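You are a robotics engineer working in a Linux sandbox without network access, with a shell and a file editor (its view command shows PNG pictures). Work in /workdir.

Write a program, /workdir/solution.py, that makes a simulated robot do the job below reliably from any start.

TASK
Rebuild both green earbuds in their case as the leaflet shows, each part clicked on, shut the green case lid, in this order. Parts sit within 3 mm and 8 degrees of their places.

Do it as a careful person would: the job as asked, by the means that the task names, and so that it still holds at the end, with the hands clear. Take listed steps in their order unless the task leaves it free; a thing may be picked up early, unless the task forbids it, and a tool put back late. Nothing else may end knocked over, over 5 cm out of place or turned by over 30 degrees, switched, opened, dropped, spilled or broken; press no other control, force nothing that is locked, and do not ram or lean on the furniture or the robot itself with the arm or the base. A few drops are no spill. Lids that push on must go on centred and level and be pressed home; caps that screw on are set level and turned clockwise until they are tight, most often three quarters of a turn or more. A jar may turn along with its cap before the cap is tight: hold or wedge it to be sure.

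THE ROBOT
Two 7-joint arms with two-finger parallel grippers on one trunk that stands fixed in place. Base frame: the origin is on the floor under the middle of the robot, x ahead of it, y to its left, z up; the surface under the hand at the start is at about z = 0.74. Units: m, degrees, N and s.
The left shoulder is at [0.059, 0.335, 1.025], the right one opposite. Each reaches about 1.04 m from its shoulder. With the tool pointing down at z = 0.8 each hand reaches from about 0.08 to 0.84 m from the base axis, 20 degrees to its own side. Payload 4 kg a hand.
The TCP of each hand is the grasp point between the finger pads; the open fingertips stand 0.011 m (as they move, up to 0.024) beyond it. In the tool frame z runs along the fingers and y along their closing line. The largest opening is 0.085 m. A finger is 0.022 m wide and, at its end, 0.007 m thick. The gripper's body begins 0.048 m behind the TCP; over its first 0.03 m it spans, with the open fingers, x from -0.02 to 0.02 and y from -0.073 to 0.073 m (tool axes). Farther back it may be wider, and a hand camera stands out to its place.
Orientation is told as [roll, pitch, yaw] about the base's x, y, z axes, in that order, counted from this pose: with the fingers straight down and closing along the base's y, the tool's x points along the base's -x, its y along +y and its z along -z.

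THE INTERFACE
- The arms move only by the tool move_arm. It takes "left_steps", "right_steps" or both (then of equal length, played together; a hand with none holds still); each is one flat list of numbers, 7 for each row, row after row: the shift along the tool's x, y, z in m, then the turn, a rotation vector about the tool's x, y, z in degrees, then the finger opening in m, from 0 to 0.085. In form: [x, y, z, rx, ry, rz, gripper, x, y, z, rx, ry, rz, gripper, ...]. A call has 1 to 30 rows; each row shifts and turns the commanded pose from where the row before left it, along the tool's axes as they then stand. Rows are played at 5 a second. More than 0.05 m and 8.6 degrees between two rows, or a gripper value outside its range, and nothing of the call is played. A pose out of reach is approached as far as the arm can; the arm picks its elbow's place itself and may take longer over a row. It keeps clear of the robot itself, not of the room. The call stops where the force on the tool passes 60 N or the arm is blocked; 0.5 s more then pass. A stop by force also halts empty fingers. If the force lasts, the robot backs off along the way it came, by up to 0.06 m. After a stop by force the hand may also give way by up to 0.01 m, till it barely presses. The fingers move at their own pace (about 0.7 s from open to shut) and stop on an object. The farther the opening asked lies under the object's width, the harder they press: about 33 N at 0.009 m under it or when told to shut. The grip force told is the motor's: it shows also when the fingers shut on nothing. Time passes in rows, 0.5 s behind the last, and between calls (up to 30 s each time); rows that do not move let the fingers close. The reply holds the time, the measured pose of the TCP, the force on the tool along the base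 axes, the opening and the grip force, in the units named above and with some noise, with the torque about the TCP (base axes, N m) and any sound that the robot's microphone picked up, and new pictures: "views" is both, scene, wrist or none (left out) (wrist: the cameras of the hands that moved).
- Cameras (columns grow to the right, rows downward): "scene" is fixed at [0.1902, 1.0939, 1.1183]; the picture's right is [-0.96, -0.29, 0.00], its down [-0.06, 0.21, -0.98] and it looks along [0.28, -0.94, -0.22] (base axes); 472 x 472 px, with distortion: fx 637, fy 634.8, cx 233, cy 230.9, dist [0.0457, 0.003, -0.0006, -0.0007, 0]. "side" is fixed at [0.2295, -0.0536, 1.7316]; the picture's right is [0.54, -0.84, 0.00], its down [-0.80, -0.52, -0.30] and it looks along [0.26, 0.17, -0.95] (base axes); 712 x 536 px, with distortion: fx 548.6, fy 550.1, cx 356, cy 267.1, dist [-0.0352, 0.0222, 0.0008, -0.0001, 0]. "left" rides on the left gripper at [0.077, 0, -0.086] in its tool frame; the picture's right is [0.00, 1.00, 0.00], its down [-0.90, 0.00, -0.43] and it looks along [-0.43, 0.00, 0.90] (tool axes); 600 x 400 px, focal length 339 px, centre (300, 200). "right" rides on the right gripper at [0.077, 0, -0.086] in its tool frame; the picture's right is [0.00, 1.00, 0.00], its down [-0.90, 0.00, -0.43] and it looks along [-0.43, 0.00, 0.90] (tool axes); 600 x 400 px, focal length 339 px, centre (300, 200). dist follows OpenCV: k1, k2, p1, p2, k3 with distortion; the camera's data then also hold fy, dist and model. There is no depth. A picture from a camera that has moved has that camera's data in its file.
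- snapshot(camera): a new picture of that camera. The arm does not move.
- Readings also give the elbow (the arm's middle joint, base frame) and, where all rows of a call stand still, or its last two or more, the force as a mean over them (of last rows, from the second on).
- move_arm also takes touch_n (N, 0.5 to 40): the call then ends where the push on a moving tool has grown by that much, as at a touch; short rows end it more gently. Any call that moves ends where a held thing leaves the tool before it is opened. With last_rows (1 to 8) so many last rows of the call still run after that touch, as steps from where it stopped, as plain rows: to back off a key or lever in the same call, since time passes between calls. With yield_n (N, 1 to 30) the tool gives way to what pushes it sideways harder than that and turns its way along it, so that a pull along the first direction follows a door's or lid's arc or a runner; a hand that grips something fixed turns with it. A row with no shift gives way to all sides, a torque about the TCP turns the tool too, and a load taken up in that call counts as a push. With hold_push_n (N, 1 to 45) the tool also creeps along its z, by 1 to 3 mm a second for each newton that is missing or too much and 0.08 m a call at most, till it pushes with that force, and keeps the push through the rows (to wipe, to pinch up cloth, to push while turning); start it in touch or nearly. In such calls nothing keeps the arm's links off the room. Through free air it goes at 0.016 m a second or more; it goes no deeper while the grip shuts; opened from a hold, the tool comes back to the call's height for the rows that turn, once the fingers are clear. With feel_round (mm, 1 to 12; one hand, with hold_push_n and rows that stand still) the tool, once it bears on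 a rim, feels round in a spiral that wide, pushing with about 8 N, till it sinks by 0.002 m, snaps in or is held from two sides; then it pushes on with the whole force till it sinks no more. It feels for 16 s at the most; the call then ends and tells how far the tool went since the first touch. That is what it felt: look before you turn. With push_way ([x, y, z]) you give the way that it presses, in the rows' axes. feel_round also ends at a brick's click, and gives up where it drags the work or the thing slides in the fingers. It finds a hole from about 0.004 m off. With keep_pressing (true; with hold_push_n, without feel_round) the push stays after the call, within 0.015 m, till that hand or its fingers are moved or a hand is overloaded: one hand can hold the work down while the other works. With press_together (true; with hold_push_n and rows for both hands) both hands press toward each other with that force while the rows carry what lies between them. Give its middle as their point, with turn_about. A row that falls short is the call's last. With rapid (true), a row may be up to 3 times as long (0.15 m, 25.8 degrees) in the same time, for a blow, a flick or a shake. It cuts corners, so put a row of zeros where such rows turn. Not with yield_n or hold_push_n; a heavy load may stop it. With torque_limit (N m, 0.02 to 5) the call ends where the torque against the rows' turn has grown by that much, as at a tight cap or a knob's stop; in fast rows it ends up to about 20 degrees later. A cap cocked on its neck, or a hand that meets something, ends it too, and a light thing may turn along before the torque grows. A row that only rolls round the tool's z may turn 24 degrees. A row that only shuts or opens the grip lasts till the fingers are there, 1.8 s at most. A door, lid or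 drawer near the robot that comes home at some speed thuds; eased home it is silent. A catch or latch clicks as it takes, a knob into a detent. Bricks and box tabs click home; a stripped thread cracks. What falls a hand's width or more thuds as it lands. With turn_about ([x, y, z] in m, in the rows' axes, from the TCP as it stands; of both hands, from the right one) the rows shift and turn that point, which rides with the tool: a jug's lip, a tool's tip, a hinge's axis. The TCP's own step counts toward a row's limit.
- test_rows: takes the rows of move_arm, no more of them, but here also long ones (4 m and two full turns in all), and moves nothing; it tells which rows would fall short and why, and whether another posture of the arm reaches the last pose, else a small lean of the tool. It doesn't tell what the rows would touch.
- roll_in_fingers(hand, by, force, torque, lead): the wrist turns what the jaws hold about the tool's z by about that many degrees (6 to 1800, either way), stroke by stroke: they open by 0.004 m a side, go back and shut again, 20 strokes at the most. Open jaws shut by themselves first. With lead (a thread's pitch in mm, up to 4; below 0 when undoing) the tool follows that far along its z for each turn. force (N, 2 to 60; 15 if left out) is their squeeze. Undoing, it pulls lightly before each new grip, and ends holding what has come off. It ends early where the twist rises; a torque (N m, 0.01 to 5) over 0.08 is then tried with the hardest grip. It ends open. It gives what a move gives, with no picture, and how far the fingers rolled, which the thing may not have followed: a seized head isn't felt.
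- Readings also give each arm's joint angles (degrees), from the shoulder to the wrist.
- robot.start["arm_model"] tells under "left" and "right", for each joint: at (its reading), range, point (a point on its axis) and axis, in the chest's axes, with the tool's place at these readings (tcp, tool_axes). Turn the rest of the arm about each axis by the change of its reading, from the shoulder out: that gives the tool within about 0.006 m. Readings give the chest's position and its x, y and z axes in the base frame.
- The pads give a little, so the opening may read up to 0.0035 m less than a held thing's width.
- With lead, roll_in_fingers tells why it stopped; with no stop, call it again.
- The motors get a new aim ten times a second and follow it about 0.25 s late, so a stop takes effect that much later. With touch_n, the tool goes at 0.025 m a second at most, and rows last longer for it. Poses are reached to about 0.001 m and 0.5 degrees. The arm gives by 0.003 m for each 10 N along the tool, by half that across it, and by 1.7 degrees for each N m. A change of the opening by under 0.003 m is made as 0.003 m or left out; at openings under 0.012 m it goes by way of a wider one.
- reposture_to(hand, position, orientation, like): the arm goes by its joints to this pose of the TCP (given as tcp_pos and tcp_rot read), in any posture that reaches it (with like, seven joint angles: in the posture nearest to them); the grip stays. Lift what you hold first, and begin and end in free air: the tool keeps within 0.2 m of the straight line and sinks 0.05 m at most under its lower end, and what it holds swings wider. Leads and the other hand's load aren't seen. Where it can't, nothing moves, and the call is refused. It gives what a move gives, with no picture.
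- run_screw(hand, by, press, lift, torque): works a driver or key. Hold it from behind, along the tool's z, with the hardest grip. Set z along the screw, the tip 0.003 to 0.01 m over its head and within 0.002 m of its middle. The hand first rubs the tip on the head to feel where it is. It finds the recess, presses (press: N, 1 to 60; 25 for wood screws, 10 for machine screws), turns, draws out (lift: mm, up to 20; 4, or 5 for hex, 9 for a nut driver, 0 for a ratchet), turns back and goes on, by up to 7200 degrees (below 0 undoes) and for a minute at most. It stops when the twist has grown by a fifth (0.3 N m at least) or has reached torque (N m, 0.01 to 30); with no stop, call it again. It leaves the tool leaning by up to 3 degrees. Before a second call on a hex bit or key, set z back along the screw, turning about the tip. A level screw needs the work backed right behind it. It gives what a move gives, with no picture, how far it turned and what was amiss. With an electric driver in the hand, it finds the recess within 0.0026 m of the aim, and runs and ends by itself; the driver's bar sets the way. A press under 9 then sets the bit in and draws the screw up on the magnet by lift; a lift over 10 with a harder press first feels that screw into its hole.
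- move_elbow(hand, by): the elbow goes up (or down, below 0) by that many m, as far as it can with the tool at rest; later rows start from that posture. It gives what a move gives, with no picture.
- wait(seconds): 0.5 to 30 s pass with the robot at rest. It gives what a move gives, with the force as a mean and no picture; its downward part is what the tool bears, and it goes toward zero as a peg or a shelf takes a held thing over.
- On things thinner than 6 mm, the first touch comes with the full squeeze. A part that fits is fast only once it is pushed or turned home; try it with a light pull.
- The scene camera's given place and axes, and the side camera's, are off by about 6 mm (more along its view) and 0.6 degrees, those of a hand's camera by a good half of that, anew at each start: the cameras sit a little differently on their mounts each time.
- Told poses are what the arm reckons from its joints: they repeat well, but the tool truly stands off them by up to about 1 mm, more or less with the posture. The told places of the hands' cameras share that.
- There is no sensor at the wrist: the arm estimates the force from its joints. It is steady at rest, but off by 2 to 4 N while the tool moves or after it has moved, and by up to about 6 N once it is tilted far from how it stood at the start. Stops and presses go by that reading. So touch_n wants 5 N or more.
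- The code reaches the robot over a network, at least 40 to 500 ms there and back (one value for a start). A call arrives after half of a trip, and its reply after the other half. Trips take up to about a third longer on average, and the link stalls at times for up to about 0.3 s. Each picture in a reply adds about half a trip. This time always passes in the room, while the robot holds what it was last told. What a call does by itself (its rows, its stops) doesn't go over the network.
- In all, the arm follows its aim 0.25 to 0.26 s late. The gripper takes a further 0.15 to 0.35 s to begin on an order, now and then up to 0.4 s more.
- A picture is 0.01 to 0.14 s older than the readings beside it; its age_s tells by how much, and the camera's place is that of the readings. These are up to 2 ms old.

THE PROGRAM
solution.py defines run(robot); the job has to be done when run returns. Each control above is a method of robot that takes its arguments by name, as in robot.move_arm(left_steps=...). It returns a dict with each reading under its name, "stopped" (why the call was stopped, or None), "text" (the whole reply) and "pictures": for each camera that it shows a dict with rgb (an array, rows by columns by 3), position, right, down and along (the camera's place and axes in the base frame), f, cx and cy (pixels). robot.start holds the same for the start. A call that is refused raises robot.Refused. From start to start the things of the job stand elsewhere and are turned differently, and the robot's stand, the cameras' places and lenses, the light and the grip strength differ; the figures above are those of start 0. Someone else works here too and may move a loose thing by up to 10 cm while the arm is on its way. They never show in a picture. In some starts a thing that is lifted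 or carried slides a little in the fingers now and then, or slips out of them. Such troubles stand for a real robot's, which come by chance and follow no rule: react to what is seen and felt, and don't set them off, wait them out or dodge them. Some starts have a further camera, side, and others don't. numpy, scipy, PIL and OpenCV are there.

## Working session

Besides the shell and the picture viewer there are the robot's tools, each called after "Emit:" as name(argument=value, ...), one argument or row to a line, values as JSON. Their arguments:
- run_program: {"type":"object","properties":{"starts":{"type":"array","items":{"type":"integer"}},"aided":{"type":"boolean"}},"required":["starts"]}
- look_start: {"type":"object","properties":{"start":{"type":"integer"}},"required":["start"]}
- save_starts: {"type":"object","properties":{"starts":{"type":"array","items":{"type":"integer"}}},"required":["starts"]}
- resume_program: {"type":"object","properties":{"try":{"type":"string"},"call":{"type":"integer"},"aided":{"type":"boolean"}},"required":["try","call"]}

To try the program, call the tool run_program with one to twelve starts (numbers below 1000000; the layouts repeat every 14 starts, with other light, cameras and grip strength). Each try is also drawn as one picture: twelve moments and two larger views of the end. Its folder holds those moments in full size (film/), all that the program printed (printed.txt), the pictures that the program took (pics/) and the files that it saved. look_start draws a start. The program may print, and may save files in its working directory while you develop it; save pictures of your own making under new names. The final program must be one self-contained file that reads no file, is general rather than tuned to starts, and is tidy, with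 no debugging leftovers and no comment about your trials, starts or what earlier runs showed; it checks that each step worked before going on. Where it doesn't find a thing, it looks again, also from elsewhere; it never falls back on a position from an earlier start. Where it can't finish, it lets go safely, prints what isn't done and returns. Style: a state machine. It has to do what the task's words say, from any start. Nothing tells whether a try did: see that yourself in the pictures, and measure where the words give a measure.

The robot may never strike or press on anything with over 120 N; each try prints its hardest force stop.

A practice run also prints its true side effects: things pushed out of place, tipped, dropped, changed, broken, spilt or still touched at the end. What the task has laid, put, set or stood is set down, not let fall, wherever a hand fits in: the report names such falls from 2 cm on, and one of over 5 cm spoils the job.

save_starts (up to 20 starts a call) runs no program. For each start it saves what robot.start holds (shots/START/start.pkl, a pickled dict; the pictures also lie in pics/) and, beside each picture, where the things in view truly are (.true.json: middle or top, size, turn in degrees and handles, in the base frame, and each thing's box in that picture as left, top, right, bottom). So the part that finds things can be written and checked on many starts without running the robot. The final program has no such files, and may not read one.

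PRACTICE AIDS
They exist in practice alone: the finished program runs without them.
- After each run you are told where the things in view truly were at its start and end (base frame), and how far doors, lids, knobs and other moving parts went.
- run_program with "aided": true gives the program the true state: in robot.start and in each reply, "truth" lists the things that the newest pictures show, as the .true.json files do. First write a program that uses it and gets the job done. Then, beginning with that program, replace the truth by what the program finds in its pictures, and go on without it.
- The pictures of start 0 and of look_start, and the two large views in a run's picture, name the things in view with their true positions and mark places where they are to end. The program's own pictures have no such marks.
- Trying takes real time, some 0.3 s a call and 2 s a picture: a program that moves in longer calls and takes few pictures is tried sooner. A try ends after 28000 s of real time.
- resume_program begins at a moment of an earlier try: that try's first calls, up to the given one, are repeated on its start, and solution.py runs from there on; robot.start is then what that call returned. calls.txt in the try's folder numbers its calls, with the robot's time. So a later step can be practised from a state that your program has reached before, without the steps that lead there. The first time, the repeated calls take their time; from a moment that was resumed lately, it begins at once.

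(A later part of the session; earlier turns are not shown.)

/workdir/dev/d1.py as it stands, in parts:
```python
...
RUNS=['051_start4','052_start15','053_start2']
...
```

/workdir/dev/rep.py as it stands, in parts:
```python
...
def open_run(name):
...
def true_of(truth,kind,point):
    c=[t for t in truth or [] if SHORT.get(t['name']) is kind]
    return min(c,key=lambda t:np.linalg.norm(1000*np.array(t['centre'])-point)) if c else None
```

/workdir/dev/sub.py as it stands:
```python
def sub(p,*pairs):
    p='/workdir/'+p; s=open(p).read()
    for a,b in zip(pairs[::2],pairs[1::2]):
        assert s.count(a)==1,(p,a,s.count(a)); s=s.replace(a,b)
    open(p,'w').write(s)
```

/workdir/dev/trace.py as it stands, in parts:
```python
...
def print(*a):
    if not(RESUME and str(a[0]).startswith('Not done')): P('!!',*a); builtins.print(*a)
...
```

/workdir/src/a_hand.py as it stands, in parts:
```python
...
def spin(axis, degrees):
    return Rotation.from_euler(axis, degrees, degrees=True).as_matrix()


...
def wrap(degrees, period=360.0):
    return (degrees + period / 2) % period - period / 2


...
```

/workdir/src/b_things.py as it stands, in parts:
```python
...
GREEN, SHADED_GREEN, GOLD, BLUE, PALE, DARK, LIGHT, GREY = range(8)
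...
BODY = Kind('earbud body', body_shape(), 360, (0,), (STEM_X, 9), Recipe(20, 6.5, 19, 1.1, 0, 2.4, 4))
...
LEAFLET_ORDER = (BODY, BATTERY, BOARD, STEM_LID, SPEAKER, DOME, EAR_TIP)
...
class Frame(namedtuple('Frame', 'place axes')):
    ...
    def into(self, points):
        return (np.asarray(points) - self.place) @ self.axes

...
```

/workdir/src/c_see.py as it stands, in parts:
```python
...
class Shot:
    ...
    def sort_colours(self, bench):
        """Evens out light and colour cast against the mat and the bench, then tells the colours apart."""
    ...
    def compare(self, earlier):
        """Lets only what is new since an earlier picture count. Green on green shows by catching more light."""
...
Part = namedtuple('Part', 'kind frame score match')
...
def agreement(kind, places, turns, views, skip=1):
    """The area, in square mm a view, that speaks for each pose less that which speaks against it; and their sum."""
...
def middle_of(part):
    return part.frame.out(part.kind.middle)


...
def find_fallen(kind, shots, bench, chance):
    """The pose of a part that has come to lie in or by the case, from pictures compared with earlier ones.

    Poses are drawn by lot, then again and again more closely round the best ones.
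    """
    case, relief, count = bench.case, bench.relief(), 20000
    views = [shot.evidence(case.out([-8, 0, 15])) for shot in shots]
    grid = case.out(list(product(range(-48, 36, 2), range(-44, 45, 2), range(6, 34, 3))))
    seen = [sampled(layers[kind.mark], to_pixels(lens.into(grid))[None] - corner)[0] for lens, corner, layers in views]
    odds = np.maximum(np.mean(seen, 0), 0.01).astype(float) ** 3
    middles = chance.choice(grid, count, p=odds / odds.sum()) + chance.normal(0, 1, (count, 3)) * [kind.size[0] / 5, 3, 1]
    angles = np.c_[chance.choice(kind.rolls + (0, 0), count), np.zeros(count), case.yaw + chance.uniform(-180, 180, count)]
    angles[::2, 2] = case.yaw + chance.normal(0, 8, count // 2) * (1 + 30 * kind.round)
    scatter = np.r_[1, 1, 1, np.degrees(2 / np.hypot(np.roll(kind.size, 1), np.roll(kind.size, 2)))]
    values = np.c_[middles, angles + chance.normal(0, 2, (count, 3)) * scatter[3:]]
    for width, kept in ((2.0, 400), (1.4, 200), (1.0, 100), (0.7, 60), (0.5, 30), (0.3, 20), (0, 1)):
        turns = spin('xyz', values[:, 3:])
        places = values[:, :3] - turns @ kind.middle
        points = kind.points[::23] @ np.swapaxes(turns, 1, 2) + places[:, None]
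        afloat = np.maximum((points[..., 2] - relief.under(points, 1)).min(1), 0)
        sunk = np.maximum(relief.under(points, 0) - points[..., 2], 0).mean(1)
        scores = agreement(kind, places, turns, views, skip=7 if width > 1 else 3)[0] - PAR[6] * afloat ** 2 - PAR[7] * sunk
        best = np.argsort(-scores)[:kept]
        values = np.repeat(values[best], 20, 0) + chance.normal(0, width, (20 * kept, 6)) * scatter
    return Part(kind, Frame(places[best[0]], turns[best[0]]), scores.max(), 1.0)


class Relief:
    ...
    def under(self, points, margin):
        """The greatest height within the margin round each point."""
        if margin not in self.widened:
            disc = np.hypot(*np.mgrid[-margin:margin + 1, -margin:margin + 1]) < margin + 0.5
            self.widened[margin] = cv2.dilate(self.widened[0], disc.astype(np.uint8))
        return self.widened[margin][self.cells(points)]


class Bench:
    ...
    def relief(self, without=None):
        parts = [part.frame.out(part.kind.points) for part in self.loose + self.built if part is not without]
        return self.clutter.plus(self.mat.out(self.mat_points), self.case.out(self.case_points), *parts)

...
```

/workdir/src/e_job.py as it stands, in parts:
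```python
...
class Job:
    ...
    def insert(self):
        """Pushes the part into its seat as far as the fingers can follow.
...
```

```bash
cd /workdir; cat src/e_job.py
```

```text
# --------------------------------------------------------------------------------------- the job

PARK, ALOFT = np.array([350.0, 450.0, 975.0]), np.array([450.0, 300.0, 1060.0])
SURVEY = [(x, y, 260) for y in (110, -110, -330) for x in (-270, -140, -10)]
WIDER_SURVEY = SURVEY + [(x, y, 300) for y in (230, 40, -40, -230, -400) for x in (-200, -60, 60)]
CASE_VIEWS = ((-80, 70, 150), (-35, 0, 210), (-80, -70, 150))
MOST_SETBACKS, MOST_MOVES, MOST_SEARCHES = 9, 8, 4


class Job:
    """The state machine. Each state is a method that does one step, checks it and returns the next."""

    def __init__(self, robot):
        self.robot = robot
        self.hands = [Hand(robot, 'left'), Hand(robot, 'right')]
        self.hand = self.hands[0]
        self.steps = list(product(LEAFLET_ORDER, WELLS))
        self.bench = None
        self.part, self.upright = None, False
        self.planned = self.grip = self.release = None
        self.mats = {}
        self.records, self.recorder = [], None
        self.pressed = self.doubtful = self.lid_shut = False
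        self.setbacks = self.moves = self.searches = 0
        self.chance = np.random.default_rng(0)

    def run(self):
        state = self.wake
        while state:
            try:
                state = state()
            except (Setback, self.robot.Refused) as setback:
                print(f'{state.__name__}: {setback}')
                self.setbacks += 1
                state = self.recover if self.setbacks <= MOST_SETBACKS else self.finish if state != self.finish else None
        for kind, well in self.steps:
            print(f"Not done: the {kind.name} of the {'left' if well > 0 else 'right'} earbud.")
        print('Both earbuds are built and the lid is shut.' if self.lid_shut else 'Not done: shutting the lid.')

    # ------------------------------------------------------------------------------ moving about

    def route(self, hand, start, goal, opening, grip=None):
        cloud = hand_points(opening)
        if grip:
            cloud = np.vstack([cloud, grip.held.out(self.part.kind.hull)])
        return find_route(hand, start, goal, cloud, self.bench.relief(without=grip and self.part), self.bench.case)

    def travel(self, goal, opening=None):
        """Goes up, across and down to the goal, if there is a way that the arm can take."""
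        hand = self.hand
        route = self.route(hand, hand.pose, goal, opening or hand.opening, self.grip)
        if not (route and hand.can(route + [goal])):
            return False
        if route[0][2] > hand.pose[2] + 1:
            hand.go(route[0], step=15.0)
        if opening is not None and opening != hand.asked:
            hand.jaws(opening)
        hand.go(*route[1:], goal)
        return True

    def reach(self, goal, opening=None):
        if not self.travel(goal, opening):
            raise Setback(f'the {self.hand.side} hand has no clear way')

    def park(self):
        goal = pose_at(PARK * [1, self.hand.sign, 1], 0)
        if not (self.bench and self.travel(goal)):
            self.hand.go(at_least(self.hand.pose, BENCH + 100), goal)

    def take_over(self, hand):
        if hand is not self.hand:
            self.park()
            hand.clicks, self.hand = self.hand.clicks, hand
        if hand in self.mats:
            self.bench.mat = self.mats[hand]

    def look(self):
        return Shot(self.hand).sort_colours(self.bench)

    def gate(self, well, pitch=0.0):
        return pose_at(self.bench.case.out(GATE + [0, well, 0]), self.bench.case.yaw, pitch)

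    # ------------------------------------------------------------------------------ getting ready

    def wake(self):
        """Brings each arm into the posture that leaves its wrist the most room."""
        for hand in self.hands:
            if not hand.has_usual_posture():
                hand.go(at_least(hand.pose, ALOFT[2]))
                hand.take_usual_posture(ALOFT * [1, hand.sign, 1])
                if not hand.has_usual_posture():
                    raise Setback(f'the {hand.side} arm did not change its posture')
        return self.find_mat

    def find_mat(self):
        patches = [red_patch(Shot(hand)) for hand in self.hands]
        guesses = [np.vstack(found).mean(0) for found in [[patch for patch in patches if patch is not None]] if found]
        guesses += [np.array(place, float) for place in product((550, 400, 700), (0, 250, -250))]
        self.hand = self.hands[1]
        for guess in guesses:
            for _ in range(3):
                self.take_over(self.hands[int(guess[1] < -150)])
                pose = lens_over(self.hand, np.array([guess[0] - 125, guess[1], BENCH + 350]))
                if pose is None:
                    break
                self.hand.go(pose)
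                patch = red_patch(Shot(self.hand))
                if patch is None:
                    break
                middle, size, angle = cv2.minAreaRect(patch)
                guess = np.array(middle)
                if np.abs(np.sort(size) - MAT_SIZE).max() < 20:
                    self.bench = Bench(on_bench(*middle, wrap(angle, 90)))
                    return self.calibrate
        raise Setback('the red mat is nowhere in sight')

    def calibrate(self):
        """Finds each camera's true mount from the fingers in its picture, then measures the mat with it."""
        for hand in sorted(self.hands, key=lambda hand: hand is not self.hand):
            self.take_over(hand)
            case, shots = self.bench.case, []
            hand.go(pose_at(case.out([-90, 80 * hand.sign, 76]), 0))
            for opening in (22, 50, WIDE_OPEN):
                hand.jaws(opening)
                shots.append(Shot(hand))
            mount, share = fit_lens(hand, shots)
            if share < 0.6:
                raise Setback(f'the {hand.side} fingers do not show clearly')
            hand.lens_place, hand.lens_axes = mount
            shots = []
            for place in ((-125, 110, 240), (-140, 40, 330), (-140, -90, 260)):
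                hand.go(lens_over(hand, case.out(np.multiply(place, [1, hand.sign, 1]))))
                shots.append(Shot(hand))
            mat, share = fit_outline(shots, MAT_RING, self.bench.mat, (9, 6, 4, 2, 2), True)
            if share < 0.5:
                raise Setback("the mat's edges do not show clearly")
            self.mats[hand], self.bench = mat, Bench(mat)
        return self.survey

    def survey(self):
        """Looks over the whole bench for parts and for what is in the way; more widely each time."""
        places = [self.bench.case.out(place) for place in (WIDER_SURVEY if self.searches else SURVEY)]
        relief, shots = self.bench.relief(), []
        for hand in sorted(self.hands, key=lambda hand: hand is not self.hand):
            self.take_over(hand)
            for place in places:
                jitter = self.chance.uniform(-25, 25, 3) * (self.searches > 1)
                pose = lens_over(hand, place + jitter, relief)
                if hand.sign * (place[1] - self.bench.case.place[1]) > 0 and pose is not None and self.travel(pose, WIDE_OPEN):
                    shots.append(self.look())
        self.bench.map_clutter(shots)
        self.bench.loose = find_parts(shots, self.bench)
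        return self.choose if self.records else self.record_case

    def record_case(self):
        """Keeps pictures of the case as it is now, to tell later what has fallen into it."""
        relief = self.bench.relief()
        poses = {hand: [lens_over(hand, place, relief) for place in self.bench.case.out(CASE_VIEWS)] for hand in self.hands}
        self.recorder = min(self.hands, key=lambda hand: (sum(pose is None for pose in poses[hand]), hand is not self.hand))
        self.take_over(self.recorder)
        self.records = [(pose, self.look()) for pose in poses[self.hand] if pose is not None and self.travel(pose, 10)]
        return self.choose

    # --------------------------------------------------------------------------- fetching a part

    def choose(self):
        """Picks a part for the next step of the leaflet, and the hand that is to fetch it."""
        if not self.steps:
            return self.shut_lid
        kind, loose = self.steps[0][0], self.bench.loose
        wanted = [step[0] for step in self.steps]
        parts = [part for part in loose if part.kind is kind][:wanted.count(kind)]
        parts = parts or [part for part in loose[::-1] if part.kind.mark == kind.mark
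                          and sum(other.kind is part.kind for other in loose) > wanted.count(part.kind)]
        if not parts:
            print(f'No {kind.name} is in sight.')
            self.searches += 1
            return self.survey if self.searches < MOST_SEARCHES else self.finish

        def effort(choice):
            part, hand = choice
            distance = np.linalg.norm((middle_of(part) - hand.shoulder)[:2])
            direct = distance < ARM_REACH[1] - 25 and serves_case(hand, kind, self.bench.case)
            blind = not can_see(hand, part, self.bench.relief(without=part))
            return distance / 300 + 0.6 * (hand is not self.hand) + 2 * (not direct) + 9 * blind

        self.part, hand = min(product(parts, self.hands), key=effort)
        self.take_over(hand)
        return self.study

    def note(self, part):
        """Puts newer knowledge of the chosen part in the place of the old; None if it is gone."""
        self.bench.loose = [part] * bool(part) + [other for other in self.bench.loose if other is not self.part]
        self.part = part

    def study(self):
        """Looks at the chosen part closely from three sides."""
        if self.hand.clicks < 0:
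            return self.reseat
        shots, sights = [], []
        for pose, sight in look_poses(self.hand, self.part, self.bench.relief(without=self.part)):
            if len(shots) < 3 and all(sight @ other < 0.9 for other in sights) and self.travel(pose, WIDE_OPEN):
                shots.append(self.look())
                sights.append(sight)
        if len(shots) < 2:
            name = self.part.kind.name
            self.note(None)
            self.take_over(self.hands[self.hand is self.hands[0]])
            raise Setback(f'there is no good view of the {name}')
        part, self.upright = examine(self.part, shots, self.bench)
        if part.score < 5 or part.match < (0.5 if self.upright or part.kind is not BOARD else 0.15):
            self.note(None)
            raise Setback(f'the {part.kind.name} is no longer where it was seen')
        self.note(part)
        return self.plan if part.kind is self.steps[0][0] else self.choose

    def plan(self):
        """Finds a grip that goes straight into the case, or else one that brings the part into the open."""
        part, (kind, well) = self.part, self.steps[0]
        relief = self.bench.relief(without=part)
        hands = [self.hand] + [hand for hand in self.hands if hand is not self.hand and can_see(hand, part, relief)
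                               and not self.bench.is_in_case(part)]
        for hand in hands:
            if self.upright and serves_case(hand, kind, self.bench.case):
                for grip in recipe_grips(hand, part, relief)[:8]:
                    if self.is_workable(grip, self.gate(well, kind.recipe.pitch)):
                        return self.begin(grip, None)
        self.moves += 1
        if self.moves > MOST_MOVES:
            return self.finish
        options = [option for hand in hands for option in moving_grips(hand, part, relief)]
        options.sort(key=lambda option: 0.5 * (option[1].hand is not self.hand) - option[0]
                     + self.chance.normal(0, 0.2 * self.setbacks))
        for _, grip, pitch in options[:60]:
            for release in release_poses(grip.hand, kind, grip.held, pitch, self.bench, relief)[:5]:
                if self.is_workable(grip, release):
                    return self.begin(grip, release)
        raise Setback(f'no grip fits the {kind.name} where it lies')

    def is_workable(self, grip, goal):
        hand = grip.hand
        there = self.route(hand, hand.pose, grip.pose, grip.opening)
        onward = there and self.route(hand, grip.pose, goal, grip.opening, grip)
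        return bool(onward) and hand.can([*there, grip.pose, *onward, goal])

    def begin(self, grip, release):
        if grip.hand is not self.hand:
            self.take_over(grip.hand)
            self.moves += release is None
            return self.study
        self.planned, self.release = grip, release
        return self.grasp

    def grasp(self):
        """Has a last look from just above, goes down round the part, grips and lifts it."""
        hand, grip, part = self.hand, self.planned, self.part
        self.reach(shifted(grip.pose, 16 * UP), grip.opening)
        pose = grip.pose
        if self.upright:
            seen = fit_shifted(part, [self.look().evidence(middle_of(part))])
            shift = seen.frame.place - part.frame.place
            if seen.match < -0.1 or np.linalg.norm(shift) > 2.5:
                raise Setback(f'the {part.kind.name} has moved')
            pose = shifted(pose, shift / 2 * (seen.match > 0.5))
        hand.settle(shifted(pose, 3.5 * UP), along=0.8)
        if grip.floor is None:
            hand.sink(hand.pose[2] - pose[2], 4, touch_n=6)
        else:
            hand.touch(grip.lift + 3.5)
            level = hand.pose[2] + drawn_back(grip.opening)
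            if abs(level - pose[2] + grip.lift + 0.5) > 1.8:
                raise Setback('the fingers did not come down on the floor')
            if grip.lift:
                hand.settle(pose_at([*pose[:2], level + grip.lift], *pose[3:]), across=0.5, along=0.3)
        hand.jaws(grip.squeeze)
        if not hand.holds():
            raise Setback(f'the fingers missed the {part.kind.name}')
        miss = (pose - hand.pose)[:3] @ hand.axes * [1, 0, 1]
        self.grip = grip._replace(held=Frame(grip.held.place + miss, grip.held.axes))
        hand.go(shifted(hand.pose, 12 * UP), step=4.0)
        if not hand.holds():
            raise Setback(f'the {part.kind.name} slipped from the fingers')
        return self.bring if self.release is None else self.set_down

    def set_down(self):
        """Stands the held part on an open spot."""
        hand, grip = self.hand, self.grip
        self.reach(shifted(self.release, 9 * UP))
        hand.touch(9)
        hand.ease()
        frame = tool_at(hand.pose).carrying(grip.held)
        hand.jaws(grip.opening + 2)
        self.grip = None
        self.note(self.part._replace(frame=frame))
        hand.go(shifted(hand.pose, 22 * UP), step=6.0)
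        return self.inspect if self.doubtful else self.study

    # ------------------------------------------------------------------------------ putting it in

    def bring(self):
        """Carries the part to the front of the case and checks how it sits in the fingers."""
        hand, (kind, well) = self.hand, self.steps[0]
        pose = showing_pose(hand, kind, self.grip.held, self.bench, self.bench.relief(without=self.part))
        if pose is not None and self.travel(pose):
            slide = slide_in_fingers(self.look(), kind, self.grip.held).mean()
            if not hand.holds() or abs(slide) > 1.8 and self.setbacks < 4:
                raise Setback(f'the {kind.name} has slid in the fingers')
        self.reach(self.gate(well, kind.recipe.pitch))
        return self.insert

    def measure_case(self, well, pitch=0.0):
        hand, bench = self.hand, self.bench
        place = bench.case.out([-80, well, 0]) - attitude(bench.case.yaw, pitch) @ hand.lens_place
        hand.go(pose_at([*place[:2], BENCH + CARRY + 2], bench.case.yaw, pitch), step=20.0)
        case, share = fit_outline([Shot(hand)], CASE_RING, bench.case, (4, 3, 2, 2), CASE_RING[:, 0] < 20)
        if share < 0.45:
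            raise Setback("the case's rim does not show clearly")
        bench.case = case

    def lower_in(self):
        """Lowers the held part until it rests lightly in its seat; gives the height at which it does."""
        hand, (kind, well) = self.hand, self.steps[0]
        hand.go(at_least(hand.pose, BENCH + CARRY), step=6.0)
        self.measure_case(well, kind.recipe.pitch)
        seated = seating_pose(kind, well, self.bench.case, self.grip.held.place)
        hand.go(at_least(seated, hand.pose[2]), shifted(seated, 6 * UP), step=10.0)
        hand.settle(shifted(seated, 6 * UP), across=0.25, along=0.8)
        hand.touch(6)
        if not hand.dab(seated[2] + kind.recipe.proud):
            raise Setback(f'the {kind.name} does not find its seat')
        return hand.pose[2]

    def insert(self):
        """Pushes the part into its seat as far as the fingers can follow.

        A matched part is first tried on both earbuds: on its own one, it rests higher, on the catch.
        """
        hand, kind = self.hand, self.part.kind
        height = self.lower_in()
        if kind in MATCHED and self.steps[1][0] is kind and hand.clicks < 1:
            self.steps[:2] = self.steps[1::-1]
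            if self.lower_in() < height and hand.clicks < 1:
                self.steps[:2] = self.steps[1::-1]
                self.lower_in()
        hand.press(kind.recipe.push)
        return self.let_go

    def let_go(self):
        hand = self.hand
        hand.ease()
        hand.jaws(self.part.kind.recipe.release)
        self.grip = None
        self.note(self.part._replace(frame=seat_of(*self.steps[0], self.bench.case)))
        hand.go(at_least(hand.pose, BENCH + CARRY), step=6.0)
        return self.confirm if hand.clicks > 0 else self.press_home

    def press_on(self, part, force):
        """Presses on a part in the case with the shut fingers, unless it stands too high; gives its height over home."""
        hand, kind = self.hand, part.kind
        pose = pose_at(part.frame.out([-9 * (kind is BODY), 0, kind.size[2]]), part.frame.yaw)
        hand.jaws(0)
        hand.go(at_least(hand.pose, BENCH + CARRY + 2), at_least(pose, BENCH + CARRY + 2), shifted(pose, 5 * UP), step=10.0)
        hand.settle(shifted(pose, 5 * UP), across=0.6, along=0.8)
        hand.touch(5)
        if hand.pose[2] < pose[2] + 2:
            hand.press(force)
        height = hand.pose[2] - pose[2]
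        hand.go(at_least(hand.pose, BENCH + CARRY), step=6.0)
        return height

    def press_home(self):
        kind = self.part.kind
        height = self.press_on(self.part, 4 if kind is BODY else 24)
        if self.hand.clicks > 0 or kind is BODY and -2.2 < height < 0.2:
            return self.confirm
        self.pressed = True
        raise Setback(f'the {kind.name} did not go home')

    def confirm(self):
        _, well = self.steps.pop(0)
        self.bench.built.append(self.part)
        self.note(None)
        self.hand.clicks = self.setbacks = self.moves = self.searches = 0
        self.records, self.pressed = [], False
        self.hand.go(self.gate(well), step=20.0)
        return self.record_case if self.steps else self.shut_lid

    def shut_lid(self):
        """Pushes the lid over from behind until its catch clicks."""
        case = self.bench.case
        behind = lid_pushing_pose(case, LID_OPEN, 14)
        self.take_over(min(self.hands, key=lambda hand: np.linalg.norm(hand.shoulder - behind[:3])))
        hand = self.hand
        self.reach(self.gate(0))
        hand.jaws(0)
        hand.go(at_least(hand.pose, BENCH + 92), at_least(behind, BENCH + 92), behind)
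        hand.clicks = 0
        for angle in (LID_OPEN, 90, 75, 60, 45, 30, 20, 10, 5):
            hand.play(hand.rows([lid_pushing_pose(case, angle)], 4.0), touch_n=12)
        hand.touch(8)
        hand.press(10)
        height = hand.pose[2] - RIM_TOP - LID_DEPTH
        hand.go(at_least(hand.pose, BENCH + 92), step=10.0)
        if hand.clicks < 1 or abs(height) > 1.5:
            raise Setback('the lid did not click shut')
        self.lid_shut = True
        return self.finish

    # ----------------------------------------------------------------------------- after setbacks

    def recover(self):
        hand = self.hand
        hand.ease()
        self.doubtful = True
        if self.grip and hand.holds():
            return self.let_go if hand.clicks > 0 else self.put_aside
        self.grip = None
        if hand.asked < 20:
            hand.jaws(hand.opening + 4)
        hand.go(at_least(hand.pose, BENCH + CARRY), step=8.0)
        if not self.bench:
            return self.wake
        return self.calibrate if len(self.mats) < 2 else self.inspect if self.steps else self.shut_lid

    def inspect(self):
        """Looks whether the part that is due lies in or by the case; otherwise has the bench searched."""
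        self.doubtful = False
        if len(self.records) < 2:
            return self.survey
        self.take_over(self.recorder)
        shots = [self.look().compare(record) for pose, record in self.records if self.travel(pose, 10)]
        kind, case = self.steps[0][0], self.bench.case
        part = shots and find_fallen(kind, shots, self.bench, self.chance)
        if not part or part.score < (45 if kind.mark == GREEN else 8):
            return self.survey
        self.note(part)
        self.upright = False
        for step in self.steps[:2]:
            if step[0] is kind and is_seated(part, step[1], case):
                self.steps.sort(key=lambda other: other != step)
                self.note(part._replace(frame=seat_of(*step, case)))
                self.reach(self.gate(step[1]))
                return self.take_out if self.pressed or kind in MATCHED else self.press_home
        return self.plan if self.bench.is_in_case(part) else self.study

    def put_aside(self):
        hand, grip = self.hand, self.grip
        hand.go(at_least(hand.pose, BENCH + CARRY), step=8.0)
        spots = release_poses(hand, self.part.kind, grip.held, grip.pose[4], self.bench, self.bench.relief(without=self.part))
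        if not spots:
            raise Setback('there is no open spot within reach')
        self.release = spots[0]
        return self.set_down

    def take_out(self):
        """Lifts a part that has not gone home out of the case again."""
        hand, (kind, well) = self.hand, self.steps[0]
        pose, recipe = seating_pose(kind, well, self.bench.case), kind.recipe
        self.pressed = False
        hand.jaws(recipe.release)
        hand.go(at_least(pose, BENCH + CARRY), shifted(pose, 8 * UP), step=10.0)
        hand.settle(shifted(pose, 8 * UP), along=0.8)
        hand.sink(8, 8, touch_n=6)
        hand.ease()
        hand.jaws(recipe.squeeze)
        if not hand.holds():
            raise Setback(f'the fingers missed the {kind.name}')
        self.grip = Grip(hand, pose, recipe.opening, recipe.squeeze, None, 0, tool_at(pose).seeing(self.part.frame))
        return self.put_aside

    def reseat(self):
        """Presses on the topmost built parts, the nearest to the last work first, until what came loose has clicked again."""
        seat = seat_of(*self.steps[0], self.bench.case)
        tops = {(part.kind.seat[0], self.bench.case.into(part.frame.place)[1] > 0): part
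                for part in self.bench.built if part.kind is not BODY}
        self.take_over(self.recorder)
        self.reach(self.gate(0))
        self.hand.clicks += 1
        for part in sorted(tops.values(), key=lambda part: np.linalg.norm(part.frame.place - seat.place)):
            if self.hand.clicks < 1:
                self.press_on(part, part.kind.recipe.push + 6)
        if self.hand.clicks < 1:
            print('A part was heard to come loose, and not to click again.')
        self.hand.clicks = 0
        return self.choose

    def finish(self):
        self.hand.jaws(30)
        self.park()


def run(robot):
    Job(robot).run()
```

```bash
cd /workdir; cat dev/d1.py; echo ------; cat dev/d2.py; echo ------; cat dev/d3.py; echo -----; cat dev/x_stress.py; echo -----; cat dev/trace.py; cat dev/build.sh; cat dev/sum.sh
```

```text
from rep import *
def drops(runs):
    for r in runs:
        keep,fits,u,H=open_run(r)
        for tag,o,truth in fits:
            if tag=='drop':
                kind,b,a,bench=u(o)
                for s in a+b: s.sort_colours(bench)
                yield r,kind,b,a,bench,truth
RUNS=['051_start4','052_start15','053_start2']
def warp(a,b):
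    rows,cols=np.indices(a.hidden.shape); return sampled(b.even,b.pixels(a.ground(np.dstack([cols,rows]),RIM_TOP)))
if __name__=='__main__':
    rows=[]
    for i,(r,kind,b,a,bench,truth) in enumerate(drops(RUNS)):
        if i>3: break
        row=[]
        for v in (1,0):
            c=a[v].pixels(bench.case.out([0,0,13.])); h=int(FOCUS*42/np.linalg.norm(a[v].lens.place-bench.case.place))
            cut=lambda im:cv2.resize(cv2.getRectSubPix(np.clip(im,0,255).astype(np.uint8),(2*h,2*h),tuple(map(float,c))),(200,200),interpolation=cv2.INTER_CUBIC)[...,::-1]
            d=cv2.GaussianBlur(a[v].even-warp(a[v],b[v]),(0,0),0.6)
            row+=[cut(a[v].even),cut(128+2.5*d)][:1+(v==1)] if 0 else [cut(a[v].even),cut(128+2.5*d)][v==0:]
        rows.append(np.hstack(row))
    rows+=[rows[0]*0]*(len(rows)%2)
    cv2.imwrite('/workdir/v/a.png',np.vstack([np.hstack(rows[i:i+2]) for i in range(0,len(rows),2)]))
------
from d1 import *
import rep
D=list(drops(RUNS)); 
for j,d in enumerate(D):
    prev=[x for x in D[:j] if x[0]==d[0]]; d[4].loose=[]
X=list(drops(['054_start2','054_start15'])); D+=[X[i] for i in(0,1,2,5,8,9)]
for r in sys.argv[3:]: D+=list(drops([r]))
for d in D: d[4].loose=[]
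def one(a):
    i,par=a; rep.PAR=par; r,kind,b,a,bench,truth=D[i]; t0=time.time()
    p=find_fallen(kind,[s.compare(o) for s,o in zip(a,b)],bench,np.random.default_rng(0)); m=middle_of(p); t=true_of(truth,kind,m); c=1000*np.array(t['centre']); e=m-c
    dy=0 if kind.round else wrap(p.frame.yaw-t['yaw']-180,kind.symmetry)
    if sys.argv[2]=='v': return f"{i:2} {kind.name[-5:]:5} {bench.case.into(c).round()} T{t['tilt']:<3} err{e.round(1)} t{p.frame.tilt:.0f} dy{dy:.0f} s{p.score:.0f} {time.time()-t0:.0f}s\n"
    bad=np.hypot(*e[:2])>1.8 or abs(e[2])>2 or abs(dy)>5 or abs(p.frame.tilt-t['tilt'])>15
    return f"{i}{kind.name[-4]}:{p.score:.0f}"+(f"({np.hypot(*e[:2]):.0f},{e[2]:.0f},t{p.frame.tilt-t['tilt']:.0f},y{dy:.0f}) " if bad else ' ')
if __name__=='__main__':
    from multiprocessing import Pool
    for par in eval(sys.argv[1]):
        print(par); print(''.join(Pool(2).map(one,[(i,par) for i in range(len(D)) if sys.argv[2]!='g' or D[i][1].mark==GREEN])))
------
from d1 import *
rows=[]
for i,(r,kind,b,a,bench,truth) in enumerate(drops(sys.argv[1].split(','))):
    if i not in eval(sys.argv[2]): continue
    row=[]; a=[s.compare(o) for s,o in zip(a,b)]; p=find_fallen(kind,a,bench)
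    for v in (1,0,2):
        c=a[v].pixels(bench.case.out([-5,0,13.])); h=int(FOCUS*45/np.linalg.norm(a[v].lens.place-bench.case.place))
        cut=lambda im:cv2.resize(cv2.getRectSubPix(np.clip(im,0,255).astype(np.uint8),(2*h,2*h),tuple(map(float,c))),(200,200),interpolation=cv2.INTER_CUBIC)[...,::-1].copy()
        e=cut(np.dstack([128+127*a[v].bounds[kind.mark]]*3)); 
        for q in (a[v].pixels(p.frame.out(kind.hull))-c)*100/h+100: cv2.circle(e,tuple(map(int,q)),0,(0,0,255))
        row+=[cut(a[v].even),e]
    rows.append(np.hstack(row))
cv2.imwrite('/workdir/v/a.png',np.vstack(rows))
-----
_lower=Job.lower_in; T.dropped=set()
def lower_in(j):
    n=len(j.steps); h=j.hand; (kind,well)=j.steps[0]; case=j.bench.case
    if n not in T.dropped:
        T.dropped.add(n); rng=np.random.default_rng(int(abs(h.pose[0])*1000)+n); s=seating_pose(kind,well,case,j.grip.held.place)
        a=pose_at(case.out([-3,well,40]),case.yaw,kind.recipe.pitch); b=shifted(s,6*UP); t=rng.uniform(0,1)
        p=at_least(shifted(a+t*(b-a),[rng.uniform(-8,2),rng.uniform(-4,4),0]),b[2]+3); h.go(at_least(p,BENCH+40),p); h.asked=h.opening+5; h.play([STILL]*5)
        raise Setback(f'DROP {kind.name}')
    return _lower(j)
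Job.lower_in=lower_in
-----


# ---- development tracing (not part of the final program)
import functools, pickle, time, traceback, builtins
SHORT={'earbud body':BODY,'stick battery':BATTERY,'stem board':BOARD,'stem lid':STEM_LID,'earbud speaker':SPEAKER,'earbud dome':DOME,'soft ear tip':EAR_TIP}
class T: log=None; job=None; pics=0; calls=0; keep=[]
def P(*a): builtins.print(*a,file=T.log,flush=True)
def print(*a):
    if not(RESUME and str(a[0]).startswith('Not done')): P('!!',*a); builtins.print(*a)
def rel(p): return np.round(np.asarray(p)[:3]-T.job.bench.mat.out(CASE_ON_MAT),1) if T.job.bench else np.round(p,1)
def ps(p): return f'{rel(p)} y{p[3]:.0f} p{p[4]:.0f}'
def truth_near(point,kind=None):
    c=[t for t in T.job.hand.reply.get('truth',[]) if t['name'] in SHORT and (kind is None or SHORT[t['name']] is kind)]
    if not c: return ''
    t=min(c,key=lambda t:np.linalg.norm(1000*np.array(t['centre'])-point)); return f"| true {t['name'][-7:]} {rel(1000*np.array(t['centre']))} y{t['yaw']} T{t['tilt']}"
def pt(p): return f'{p.kind.name} {rel(middle_of(p))} y{p.frame.yaw:.0f} t{p.frame.tilt:.0f} s{p.score:.0f} m{p.match:.2f}'
def after(owner,name,show):
    f=getattr(owner,name) if owner else globals()[name]
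    @functools.wraps(f)
    def g(*a,**k):
        r=f(*a,**k); show(r,*a,**k); return r
    setattr(owner,name,g) if owner else globals().__setitem__(name,g)
def hs(h): return f"{ps(h.pose)} f{h.push:.1f} o{h.opening:.1f} g{h.squeeze:.0f} {h.reply.get('heard') or ''}"
after(Hand,'read',lambda r,h,reply:reply.get('heard') and T.job and P('      heard',reply['heard'],'call',T.calls,ps(h.pose),f'f{h.push:.1f}'))
after(Hand,'take_usual_posture',lambda r,h,p:P('    posture',h.reply[h.side+'_joint angles'],h.pose.round()))
def _pic(r,h): T.pics+=1
after(Hand,'picture',_pic)
after(Hand,'touch',lambda r,h,d:(setattr(T,'mark',T.calls),P('    touch',hs(h))))
after(Hand,'press',lambda r,h,d:P('    press',hs(h),'<snap>'*max(h.clicks,0)+'<POP>'*(h.clicks<0)))
after(Hand,'dab',lambda r,h,d:T.calls>T.mark and P('    dab',r,T.calls-T.mark,hs(h)))
after(Hand,'jaws',lambda r,h,o:o<60 and h.pose[2]<775 and P(f'    jaws {o:.1f}',hs(h)))
after(None,'examine',lambda r,*a:P('    seen',pt(r[0]),r[1],len(a[1]),f'pic{T.pics}',truth_near(middle_of(r[0]))))
after(None,'find_fallen',lambda r,*a:(P('    fallen',pt(r),f'pic{T.pics}',truth_near(middle_of(r),r.kind)),T.fits.append(('drop',plain((a[0],[s for _,s in T.job.records],a[1],a[2])),T.job.hand.reply.get('truth')))))
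after(None,'fit_shifted',lambda r,*a:P('    shifted',f'm{r.match:.2f} s{r.score:.0f}',(r.frame.place-a[0].frame.place)[:2].round(2),f'pic{T.pics}'))
after(None,'slide_in_fingers',lambda r,*a:P('    inhand',np.round(r,2),f'pic{T.pics}',truth_near(a[0].tool.place,a[1]),rel(a[0].tool.carrying(a[2]).out(a[1].middle))))
after(None,'find_parts',lambda r,*a:P('    found','; '.join(f"{p.kind.name[-5:]}{rel(middle_of(p))[:2].round().astype(int)}{p.match:.1f}" for p in r)))
after(None,'fit_outline',lambda r,*a:P('    outline',rel(r[0].place)[:2],f'{r[0].yaw:.1f} {r[1]:.2f} pic{T.pics}'))
after(Job,'begin',lambda r,j,g,rl:P('    grip',g.hand.side,ps(g.pose),f'o{g.opening:.1f} sq{g.squeeze:.1f} floor {g.floor} held',g.held.place.round(1),'->',rl is not None and ps(rl)))
def _state(name):
    f=getattr(Job,name)
    @functools.wraps(f)
    def g(j):
        if name not in('choose','plan','confirm','let_go','record_case'): P(f"{name} {j.hand.side[0]} {j.steps[0][0].name if j.steps else ''} call {T.calls} t{j.hand.reply['time']:.0f} cpu{time.process_time():.0f}")
        if name=='confirm' and 'truth' in j.robot.start: j.hand.picture(); k,w=j.steps[0]; P('    done',f'pic{T.pics}',truth_near(j.bench.case.out([k.seat[0],w,k.seat[1]]),k))
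        T.keep.append((T.calls,name,snapshot(j)))
        return f(j)
    setattr(Job,name,g)
for _n in [n for n in 'wake find_mat calibrate survey choose study plan grasp set_down bring insert press_home confirm shut_lid recover finish take_out reseat put_aside let_go record_case inspect search_near'.split() if hasattr(Job,n)]: _state(_n)
def plain(o):
    if isinstance(o,Kind): return ('@Kind',o.name)
    if isinstance(o,Hand): return ('@Hand',o.side)
    if isinstance(o,Relief): return ('@Relief',o.corner,T.reliefs.setdefault(id(o),(o,cv2.imencode('.png',np.round(o.widened[0]-BENCH).astype(np.uint8))[1].tobytes()))[1])
    if isinstance(o,Bench): return ('@Bench',{k:plain(getattr(o,k)) for k in('mat','case','clutter','loose','built')})
    if isinstance(o,Shot): return ('@Shot',o.n,plain(o.tool),plain(o.lens),o.opening)
    if hasattr(o,'_fields'): return ('@'+type(o).__name__,*map(plain,o))
    if isinstance(o,(list,tuple)): return type(o)(map(plain,o))
    if isinstance(o,dict): return {plain(k):plain(v) for k,v in o.items()}
    return o
T.reliefs={}; T.fits=[]
def snapshot(j): return plain(({k:v for k,v in j.__dict__.items() if k not in('robot','hands','chance','wake','records')},[{k:getattr(h,k) for k in('asked','sunk','clicks','lens_place','lens_axes','told_lens_axes')} for h in j.hands]))
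def _shot(r,s,*a): s.n=T.pics; T.shot=s
after(Shot,'__init__',_shot)
after(None,'examine',lambda r,*a:T.fits.append(('examine',plain((a,r)),T.job.hand.reply.get('truth'))))
after(None,'find_parts',lambda r,*a:T.fits.append(('find',plain((a,r)),None)))
after(None,'fit_shifted',lambda r,*a:T.fits.append(('shifted',plain(((a[0],T.shot,T.job.bench),r)),T.job.hand.reply.get('truth'))))
after(None,'slide_in_fingers',lambda r,*a:T.fits.append(('inhand',plain(((*a,T.job.bench),r)),T.job.hand.reply.get('truth'))))
def unplain(o,H,shot=None):
    u=lambda x:unplain(x,H,shot)
    if isinstance(o,tuple) and o and isinstance(o[0],str) and o[0][:1]=='@':
        t=o[0][1:]
        if t=='Kind': return {k.name:k for k in LEAFLET_ORDER}[o[1]]
        if t=='Hand': return H[o[1]=='right']
        if t=='Relief': return Relief(o[1],BENCH+cv2.imdecode(np.frombuffer(o[2],np.uint8),0))
        if t=='Bench': d=u(o[1]); b=Bench(d['mat']); b.__dict__.update(d); return b
        if t=='Shot': return shot(*map(u,o[1:]))
        return globals()[t](*map(u,o[1:]))
    if isinstance(o,(list,tuple)): return type(o)(map(u,o))
    if isinstance(o,dict): return {u(k):u(v) for k,v in o.items()}
    return o
RESUME=None
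def resumed(robot):
    import base64; name,(attrs,hands)=pickle.loads(base64.b64decode(RESUME)); j=Job.__new__(Job); j.robot=robot; j.chance=np.random.default_rng(1); j.pressed=j.doubtful=False; j.records=[]; j.recorder=None; j.hands=[]
    for side,d in zip(('left','right'),hands):
        h=Hand.__new__(Hand); h.robot,h.side,h.sign=robot,side,1 if side=='left' else -1; h.shoulder=SHOULDER*[1,h.sign,1]; h.clicks=0; h.__dict__.update(d); h.read(LAST); j.hands.append(h)
    j.__dict__.update(unplain(attrs,j.hands)); j.part=next((p for p in (j.bench.loose if j.bench and j.part else []) if np.allclose(p.frame.place,j.part.frame.place)),j.part); first=getattr(j,name); j.wake=lambda:first; return j
class Counted:
    def __init__(s,r): s.r=r
    def __getattr__(s,n):
        f=getattr(s.r,n)
        if n in('start','Refused'): return f
        def g(*a,**k): T.calls+=1; return f(*a,**k)
        return g
def run(robot):
    np.set_printoptions(suppress=True,linewidth=200); T.log=open('log.txt','w'); global LAST
    if RESUME: LAST=robot.start if 'left_tcp_pos' in robot.start else robot.wait(seconds=0.5)
    T.job=resumed(Counted(robot)) if RESUME else Job(Counted(robot))
    try: T.job.run()
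    except Exception: print(traceback.format_exc()[-1500:])
    pickle.dump((T.keep,T.fits),open('states.pkl','wb'))
    P('end call',T.calls,'cpu',round(time.process_time()),'pics',T.pics)
cd /workdir; if [ "$1" = final ]; then cat src/[a-e]_*.py > solution.py; else cat src/[a-e]_*.py dev/trace.py > solution.py; fi; python3 -m py_compile solution.py && rm -rf __pycache__
# sum.sh RUNPREFIX [context]: setbacks with context
for d in /workdir/runs/$1*; do echo "== $(basename $d) $(tail -1 $d/log.txt)"; grep -v "^    found\|Not done\|Both earbuds" $d/log.txt | grep -B${2:-3} '^!!\|POP\|heard pop\|dab False' | grep -v '^--' | sed -e 's/  */ /g; s/ cpu[0-9]*//; s/\[ /[/g; s/ *\]/]/g; s/| true [a-z ]*/|/; s/stick //; s/earbud //; s/ call / c/' | cut -c1-150 | head -${3:-20}; done
```

```bash
cd /workdir; cat dev/rep.py; cat dev/sub.py; python3 - <<'E'
import sys; sys.path.insert(0,'dev')
from rep import *
for k in LEAFLET_ORDER: print(k.name,len(k.points),k.size)
E
```

```text
"""offline replay of a run's fits"""
import sys,os,glob,pickle,time
os.environ['OMP_NUM_THREADS']=os.environ['OPENBLAS_NUM_THREADS']='1'
for f in sorted(glob.glob('/workdir/src/[a-e]_*.py')): exec(compile(open(f).read(),f,'exec'))
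s=open('/workdir/dev/trace.py').read(); exec(s[s.index('def unplain'):s.index('RESUME=None')]); exec(s[s.index('SHORT='):s.index('class T:')])
cv2.setNumThreads(1); np.set_printoptions(suppress=True,linewidth=200,precision=2)
class FH(Hand):
    def __init__(s,side): s.side=side; s.sign=1 if side=='left' else -1; s.shoulder=SHOULDER*[1,s.sign,1]
def open_run(name):
    d='/workdir/runs/'+name; keep,fits=pickle.load(open(d+'/states.pkl','rb')); H=[FH('left'),FH('right')]
    for h,a in zip(H,keep[-1][2][1]): h.__dict__.update(a)
    fs=[f for f in sorted(glob.glob(d+'/pics/*.png'),key=lambda f:int(f.split('/')[-1].split('_')[0])) if not f.split('/')[-1].startswith('000') and f.endswith(('left.png','right.png'))]
    import re; m=re.search(r'pics (\d+)',open(d+'/log.txt').read()[-60:]); fs=fs[-int(m[1]):] if m else fs[name=='051_start4':]
    def shot(n,tool,lens,opening):
        h=FH('left'); h.told_lens_axes=h.lens_axes=np.eye(3); h.tcp=tool.place-TIP*tool.axes[:,2]; h.lens_place,h.lens_axes=tool.seeing(lens); h.opening=opening
        s=Shot(h,dict(rgb=cv2.imread(fs[n-1])[...,::-1],right=tool.axes[:,0],down=tool.axes[:,1],along=tool.axes[:,2])); s.n=n; return s
    return keep,fits,lambda o:unplain(o,H,shot),H
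def true_of(truth,kind,point):
    c=[t for t in truth or [] if SHORT.get(t['name']) is kind]
    return min(c,key=lambda t:np.linalg.norm(1000*np.array(t['centre'])-point)) if c else None
def sub(p,*pairs):
    p='/workdir/'+p; s=open(p).read()
    for a,b in zip(pairs[::2],pairs[1::2]):
        assert s.count(a)==1,(p,a,s.count(a)); s=s.replace(a,b)
    open(p,'w').write(s)
earbud body 3091 [43.18 18.2   5.5 ]
stick battery 938 [20.6  5.8  4.1]
stem board 621 [20.5  5.9  2.3]
stem lid 1588 [24.2  9.3  6. ]
speaker 952 [12.18 12.18  6.3 ]
dome 1914 [17.75 17.75 12.5 ]
ear tip 876 [12.27 12.27  8.5 ]
```

```bash
cd /workdir; python3 - <<'E'
import sys; sys.path.insert(0,'dev')
from sub import sub
sub('src/c_see.py','''    for width, kept in ((2.0, 400), (1.4, 200), (1.0, 100), (0.7, 60), (0.5, 30), (0.3, 20), (0, 1)):
        turns = spin('xyz', values[:, 3:])
        places = values[:, :3] - turns @ kind.middle
        points = kind.points[::23] @ np.swapaxes(turns, 1, 2) + places[:, None]
        afloat = np.maximum((points[..., 2] - relief.under(points, 1)).min(1), 0)
        sunk = np.maximum(relief.under(points, 0) - points[..., 2], 0).mean(1)
        scores = agreement(kind, places, turns, views, skip=7 if width > 1 else 3)[0] - PAR[6] * afloat ** 2 - PAR[7] * sunk
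        best = np.argsort(-scores)[:kept]
        values = np.repeat(values[best], 20, 0) + chance.normal(0, width, (20 * kept, 6)) * scatter
    return Part(kind, Frame(places[best[0]], turns[best[0]]), scores.max(), 1.0)
''','''
    def frames(values):
        turns = spin('xyz', values[..., 3:])
        return Frame(values[..., :3] - turns @ kind.middle, turns)

    def rated(values, skip):
        places, turns = frames(values)
        points = kind.points[::23] @ np.swapaxes(turns, 1, 2) + places[:, None]
        afloat = np.maximum((points[..., 2] - relief.under(points, 1)).min(1), 0)
        sunk = np.maximum(relief.under(points, 0) - points[..., 2], 0).mean(1)
        return agreement(kind, places, turns, views, skip)[0] - PAR[6] * afloat ** 2 - PAR[7] * sunk

    for width, kept in ((2.0, 400), (1.4, 200), (1.0, 100), (0.7, 50), (0.5, 25), (0.3, 25), (0, 1)):
        scores = np.concatenate([rated(batch, 7 if width > 1 else 3) for batch in np.split(values, len(values) // 500)])
        best = values[np.argsort(-scores)[:kept]]
        values = np.repeat(best, 20, 0) + chance.normal(0, width, (20 * kept, 6)) * scatter
    return Part(kind, frames(best[0]), scores.max(), 1.0)
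''')
E
cat > dev/d2.py <<'E'
from d1 import *
import rep
SRC=[(r,None) for r in RUNS]+[('054_start2',(0,1,2,5)),('054_start15',None)]+[(r,None) for r in sys.argv[3:]]
def alld():
    for r,idx in SRC:
        keep,fits,u,H=open_run(r)
        for n,(tag,o,truth) in enumerate([f for f in fits if f[0]=='drop']):
            if idx is None or n in idx: yield r,n,o,u,truth
def one(i):
    r,n,o,u,truth=D[i]; kind,b,a,bench=u(o); bench.loose=[]
    if sys.argv[2]=='g' and kind.mark!=GREEN or sys.argv[2]=='b' and kind is not BODY: return None
    for s in a+b: s.sort_colours(bench)
    out=[]
    for par in PARS:
        rep.PAR=par; t0=time.time()
        p=find_fallen(kind,[s.compare(o) for s,o in zip(a,b)],bench,np.random.default_rng(0)); m=middle_of(p); t=true_of(truth,kind,m)
        if t is None: out.append(f'{i} none s{p.score:.0f} '); continue
        c=1000*np.array(t['centre']); e=m-c
        dy=0 if kind.round else wrap(p.frame.yaw-t['yaw']-180,kind.symmetry)
        bad=np.hypot(*e[:2])>1.8 or abs(e[2])>2 or abs(dy)>5 or abs(p.frame.tilt-t['tilt'])>15
        if len(PARS)==1: out.append(f"{i:2} {r[1:3]}.{n} {kind.name[-5:]:5} {bench.case.into(c).round()} T{t['tilt']:<3} err{e.round(1)} t{p.frame.tilt:.0f} dy{dy:.0f} s{p.score:.0f} {time.time()-t0:.0f}s{' BAD'*bad}\n")
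        else: out.append(f"{i}{kind.name[-4]}:{p.score:.0f}"+(f"({np.hypot(*e[:2]):.0f},{e[2]:.0f},t{p.frame.tilt-t['tilt']:.0f},y{dy:.0f}) " if bad else ' '))
    return out
if __name__=='__main__':
    from concurrent.futures import ProcessPoolExecutor as Pool
    D=list(alld()); PARS=eval(sys.argv[1])
    res=[r for r in Pool(2).map(one,range(len(D))) if r]
    for k,par in enumerate(PARS): print(par); print(''.join(r[k] for r in res))
E
sed -i "s/' BAD'\*bad/' BAD'*int(bad)/" dev/d2.py
time timeout 500 python3 dev/d2.py "[(0.6,0.8,5,0.05,0.2,0.0,3,0)]" v
```

```text
(0.6, 0.8, 5, 0.05, 0.2, 0.0, 3, 0)
 0 51.0  body [-8. 20. 15.] T1   err[  4.1   1.2 -10. ] t96 dy-5 s108 3s BAD
 1 51.1  body [-13.  -9.  15.] T1   err[ 0.3 -0.4  0.4] t2 dy0 s104 3s
 2 51.2 m lid [-3. 17. 19.] T4   err[-0.4 -0.2 -1.2] t45 dy-0 s140 2s BAD
 3 51.3 dome  [ -5. -23.  19.] T29  err[ 0.2  0.1 -1.7] t24 dy0 s117 2s
 4 52.0 m lid [  5. -46.   7.] T0   err[ 1.4 -0.5 -1.4] t123 dy2 s99 2s BAD
 5 52.1 eaker [-10.  12.  16.] T20  err[-0.3 -0.  -0. ] t17 dy0 s72 1s
 6 52.2 m lid [ -4. -13.  17.] T13  err[ 0.1 -0.1  0.2] t13 dy-1 s177 2s
 7 52.3 dome  [-7. 25. 20.] T44  err[-0.  -1.6 -1.8] t48 dy0 s126 2s
 8 52.4 r tip [-10.   1.  16.] T145 err[-0.8 -0.6  1. ] t161 dy0 s52 1s BAD
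 9 53.0 dome  [ -4. -12.  25.] T4   err[ 0.5  0.4 -1.1] t3 dy0 s104 2s
10 53.1 dome  [-24.  38.  10.] T131 err[3.1 4.1 1.2] t48 dy0 s108 2s BAD
11 53.2 r tip [-25.  -5.  17.] T94  err[0.4 0.2 0.1] t96 dy0 s79 1s
12 53.3 r tip [-11.  13.  28.] T0   err[ 0.6  0.6 -2.6] t62 dy0 s63 1s BAD
13 54.0  body [81. 68.  5.] T10  err[-28.4 -84.5  16.6] t23 dy64 s3 3s BAD
14 54.1  body [-10.  12.  13.] T5   err[1.5 1.1 0.9] t4 dy1 s96 3s BAD
15 54.2  body [-8. 14. 13.] T5   err[1.8 0.3 0.8] t5 dy0 s103 3s
16 54.5  body [-4. 14. 13.] T5   err[0.5 0.8 0.9] t5 dy-1 s112 3s
17 54.0  body [-16.  13.  14.] T6   err[ 0.5 -0.  -0.3] t5 dy0 s85 3s
18 54.1  body [-16.  13.  14.] T6   err[ 0.6  0.1 -0.4] t5 dy1 s82 3s
19 54.2  body [-16.  13.  14.] T6   err[ 0.6  0.1 -0.7] t5 dy1 s86 3s
20 54.3  body [-16.  13.  14.] T6   err[ 0.3 -0.2 -0.4] t5 dy0 s83 3s
21 54.4  body [-16.  13.  14.] T6   err[ 0.4  0.1 -0.5] t4 dy0 s88 3s
22 54.5  body [-16.  13.  14.] T6   err[ 0.7  0.3 -0.4] t4 dy0 s84 3s
23 54.6  body [-16.  13.  14.] T6   err[ 0.5  0.  -0.5] t4 dy1 s86 3s
24 54.7  body [-16.  13.  14.] T6   err[ 0.6  0.1 -0.1] t5 dy0 s78 3s
25 54.8  body [-16.  13.  14.] T6   err[ 0.7  0.  -0.4] t5 dy0 s83 3s

real	0m38.767s
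user	1m10.876s
sys	0m3.897s
```

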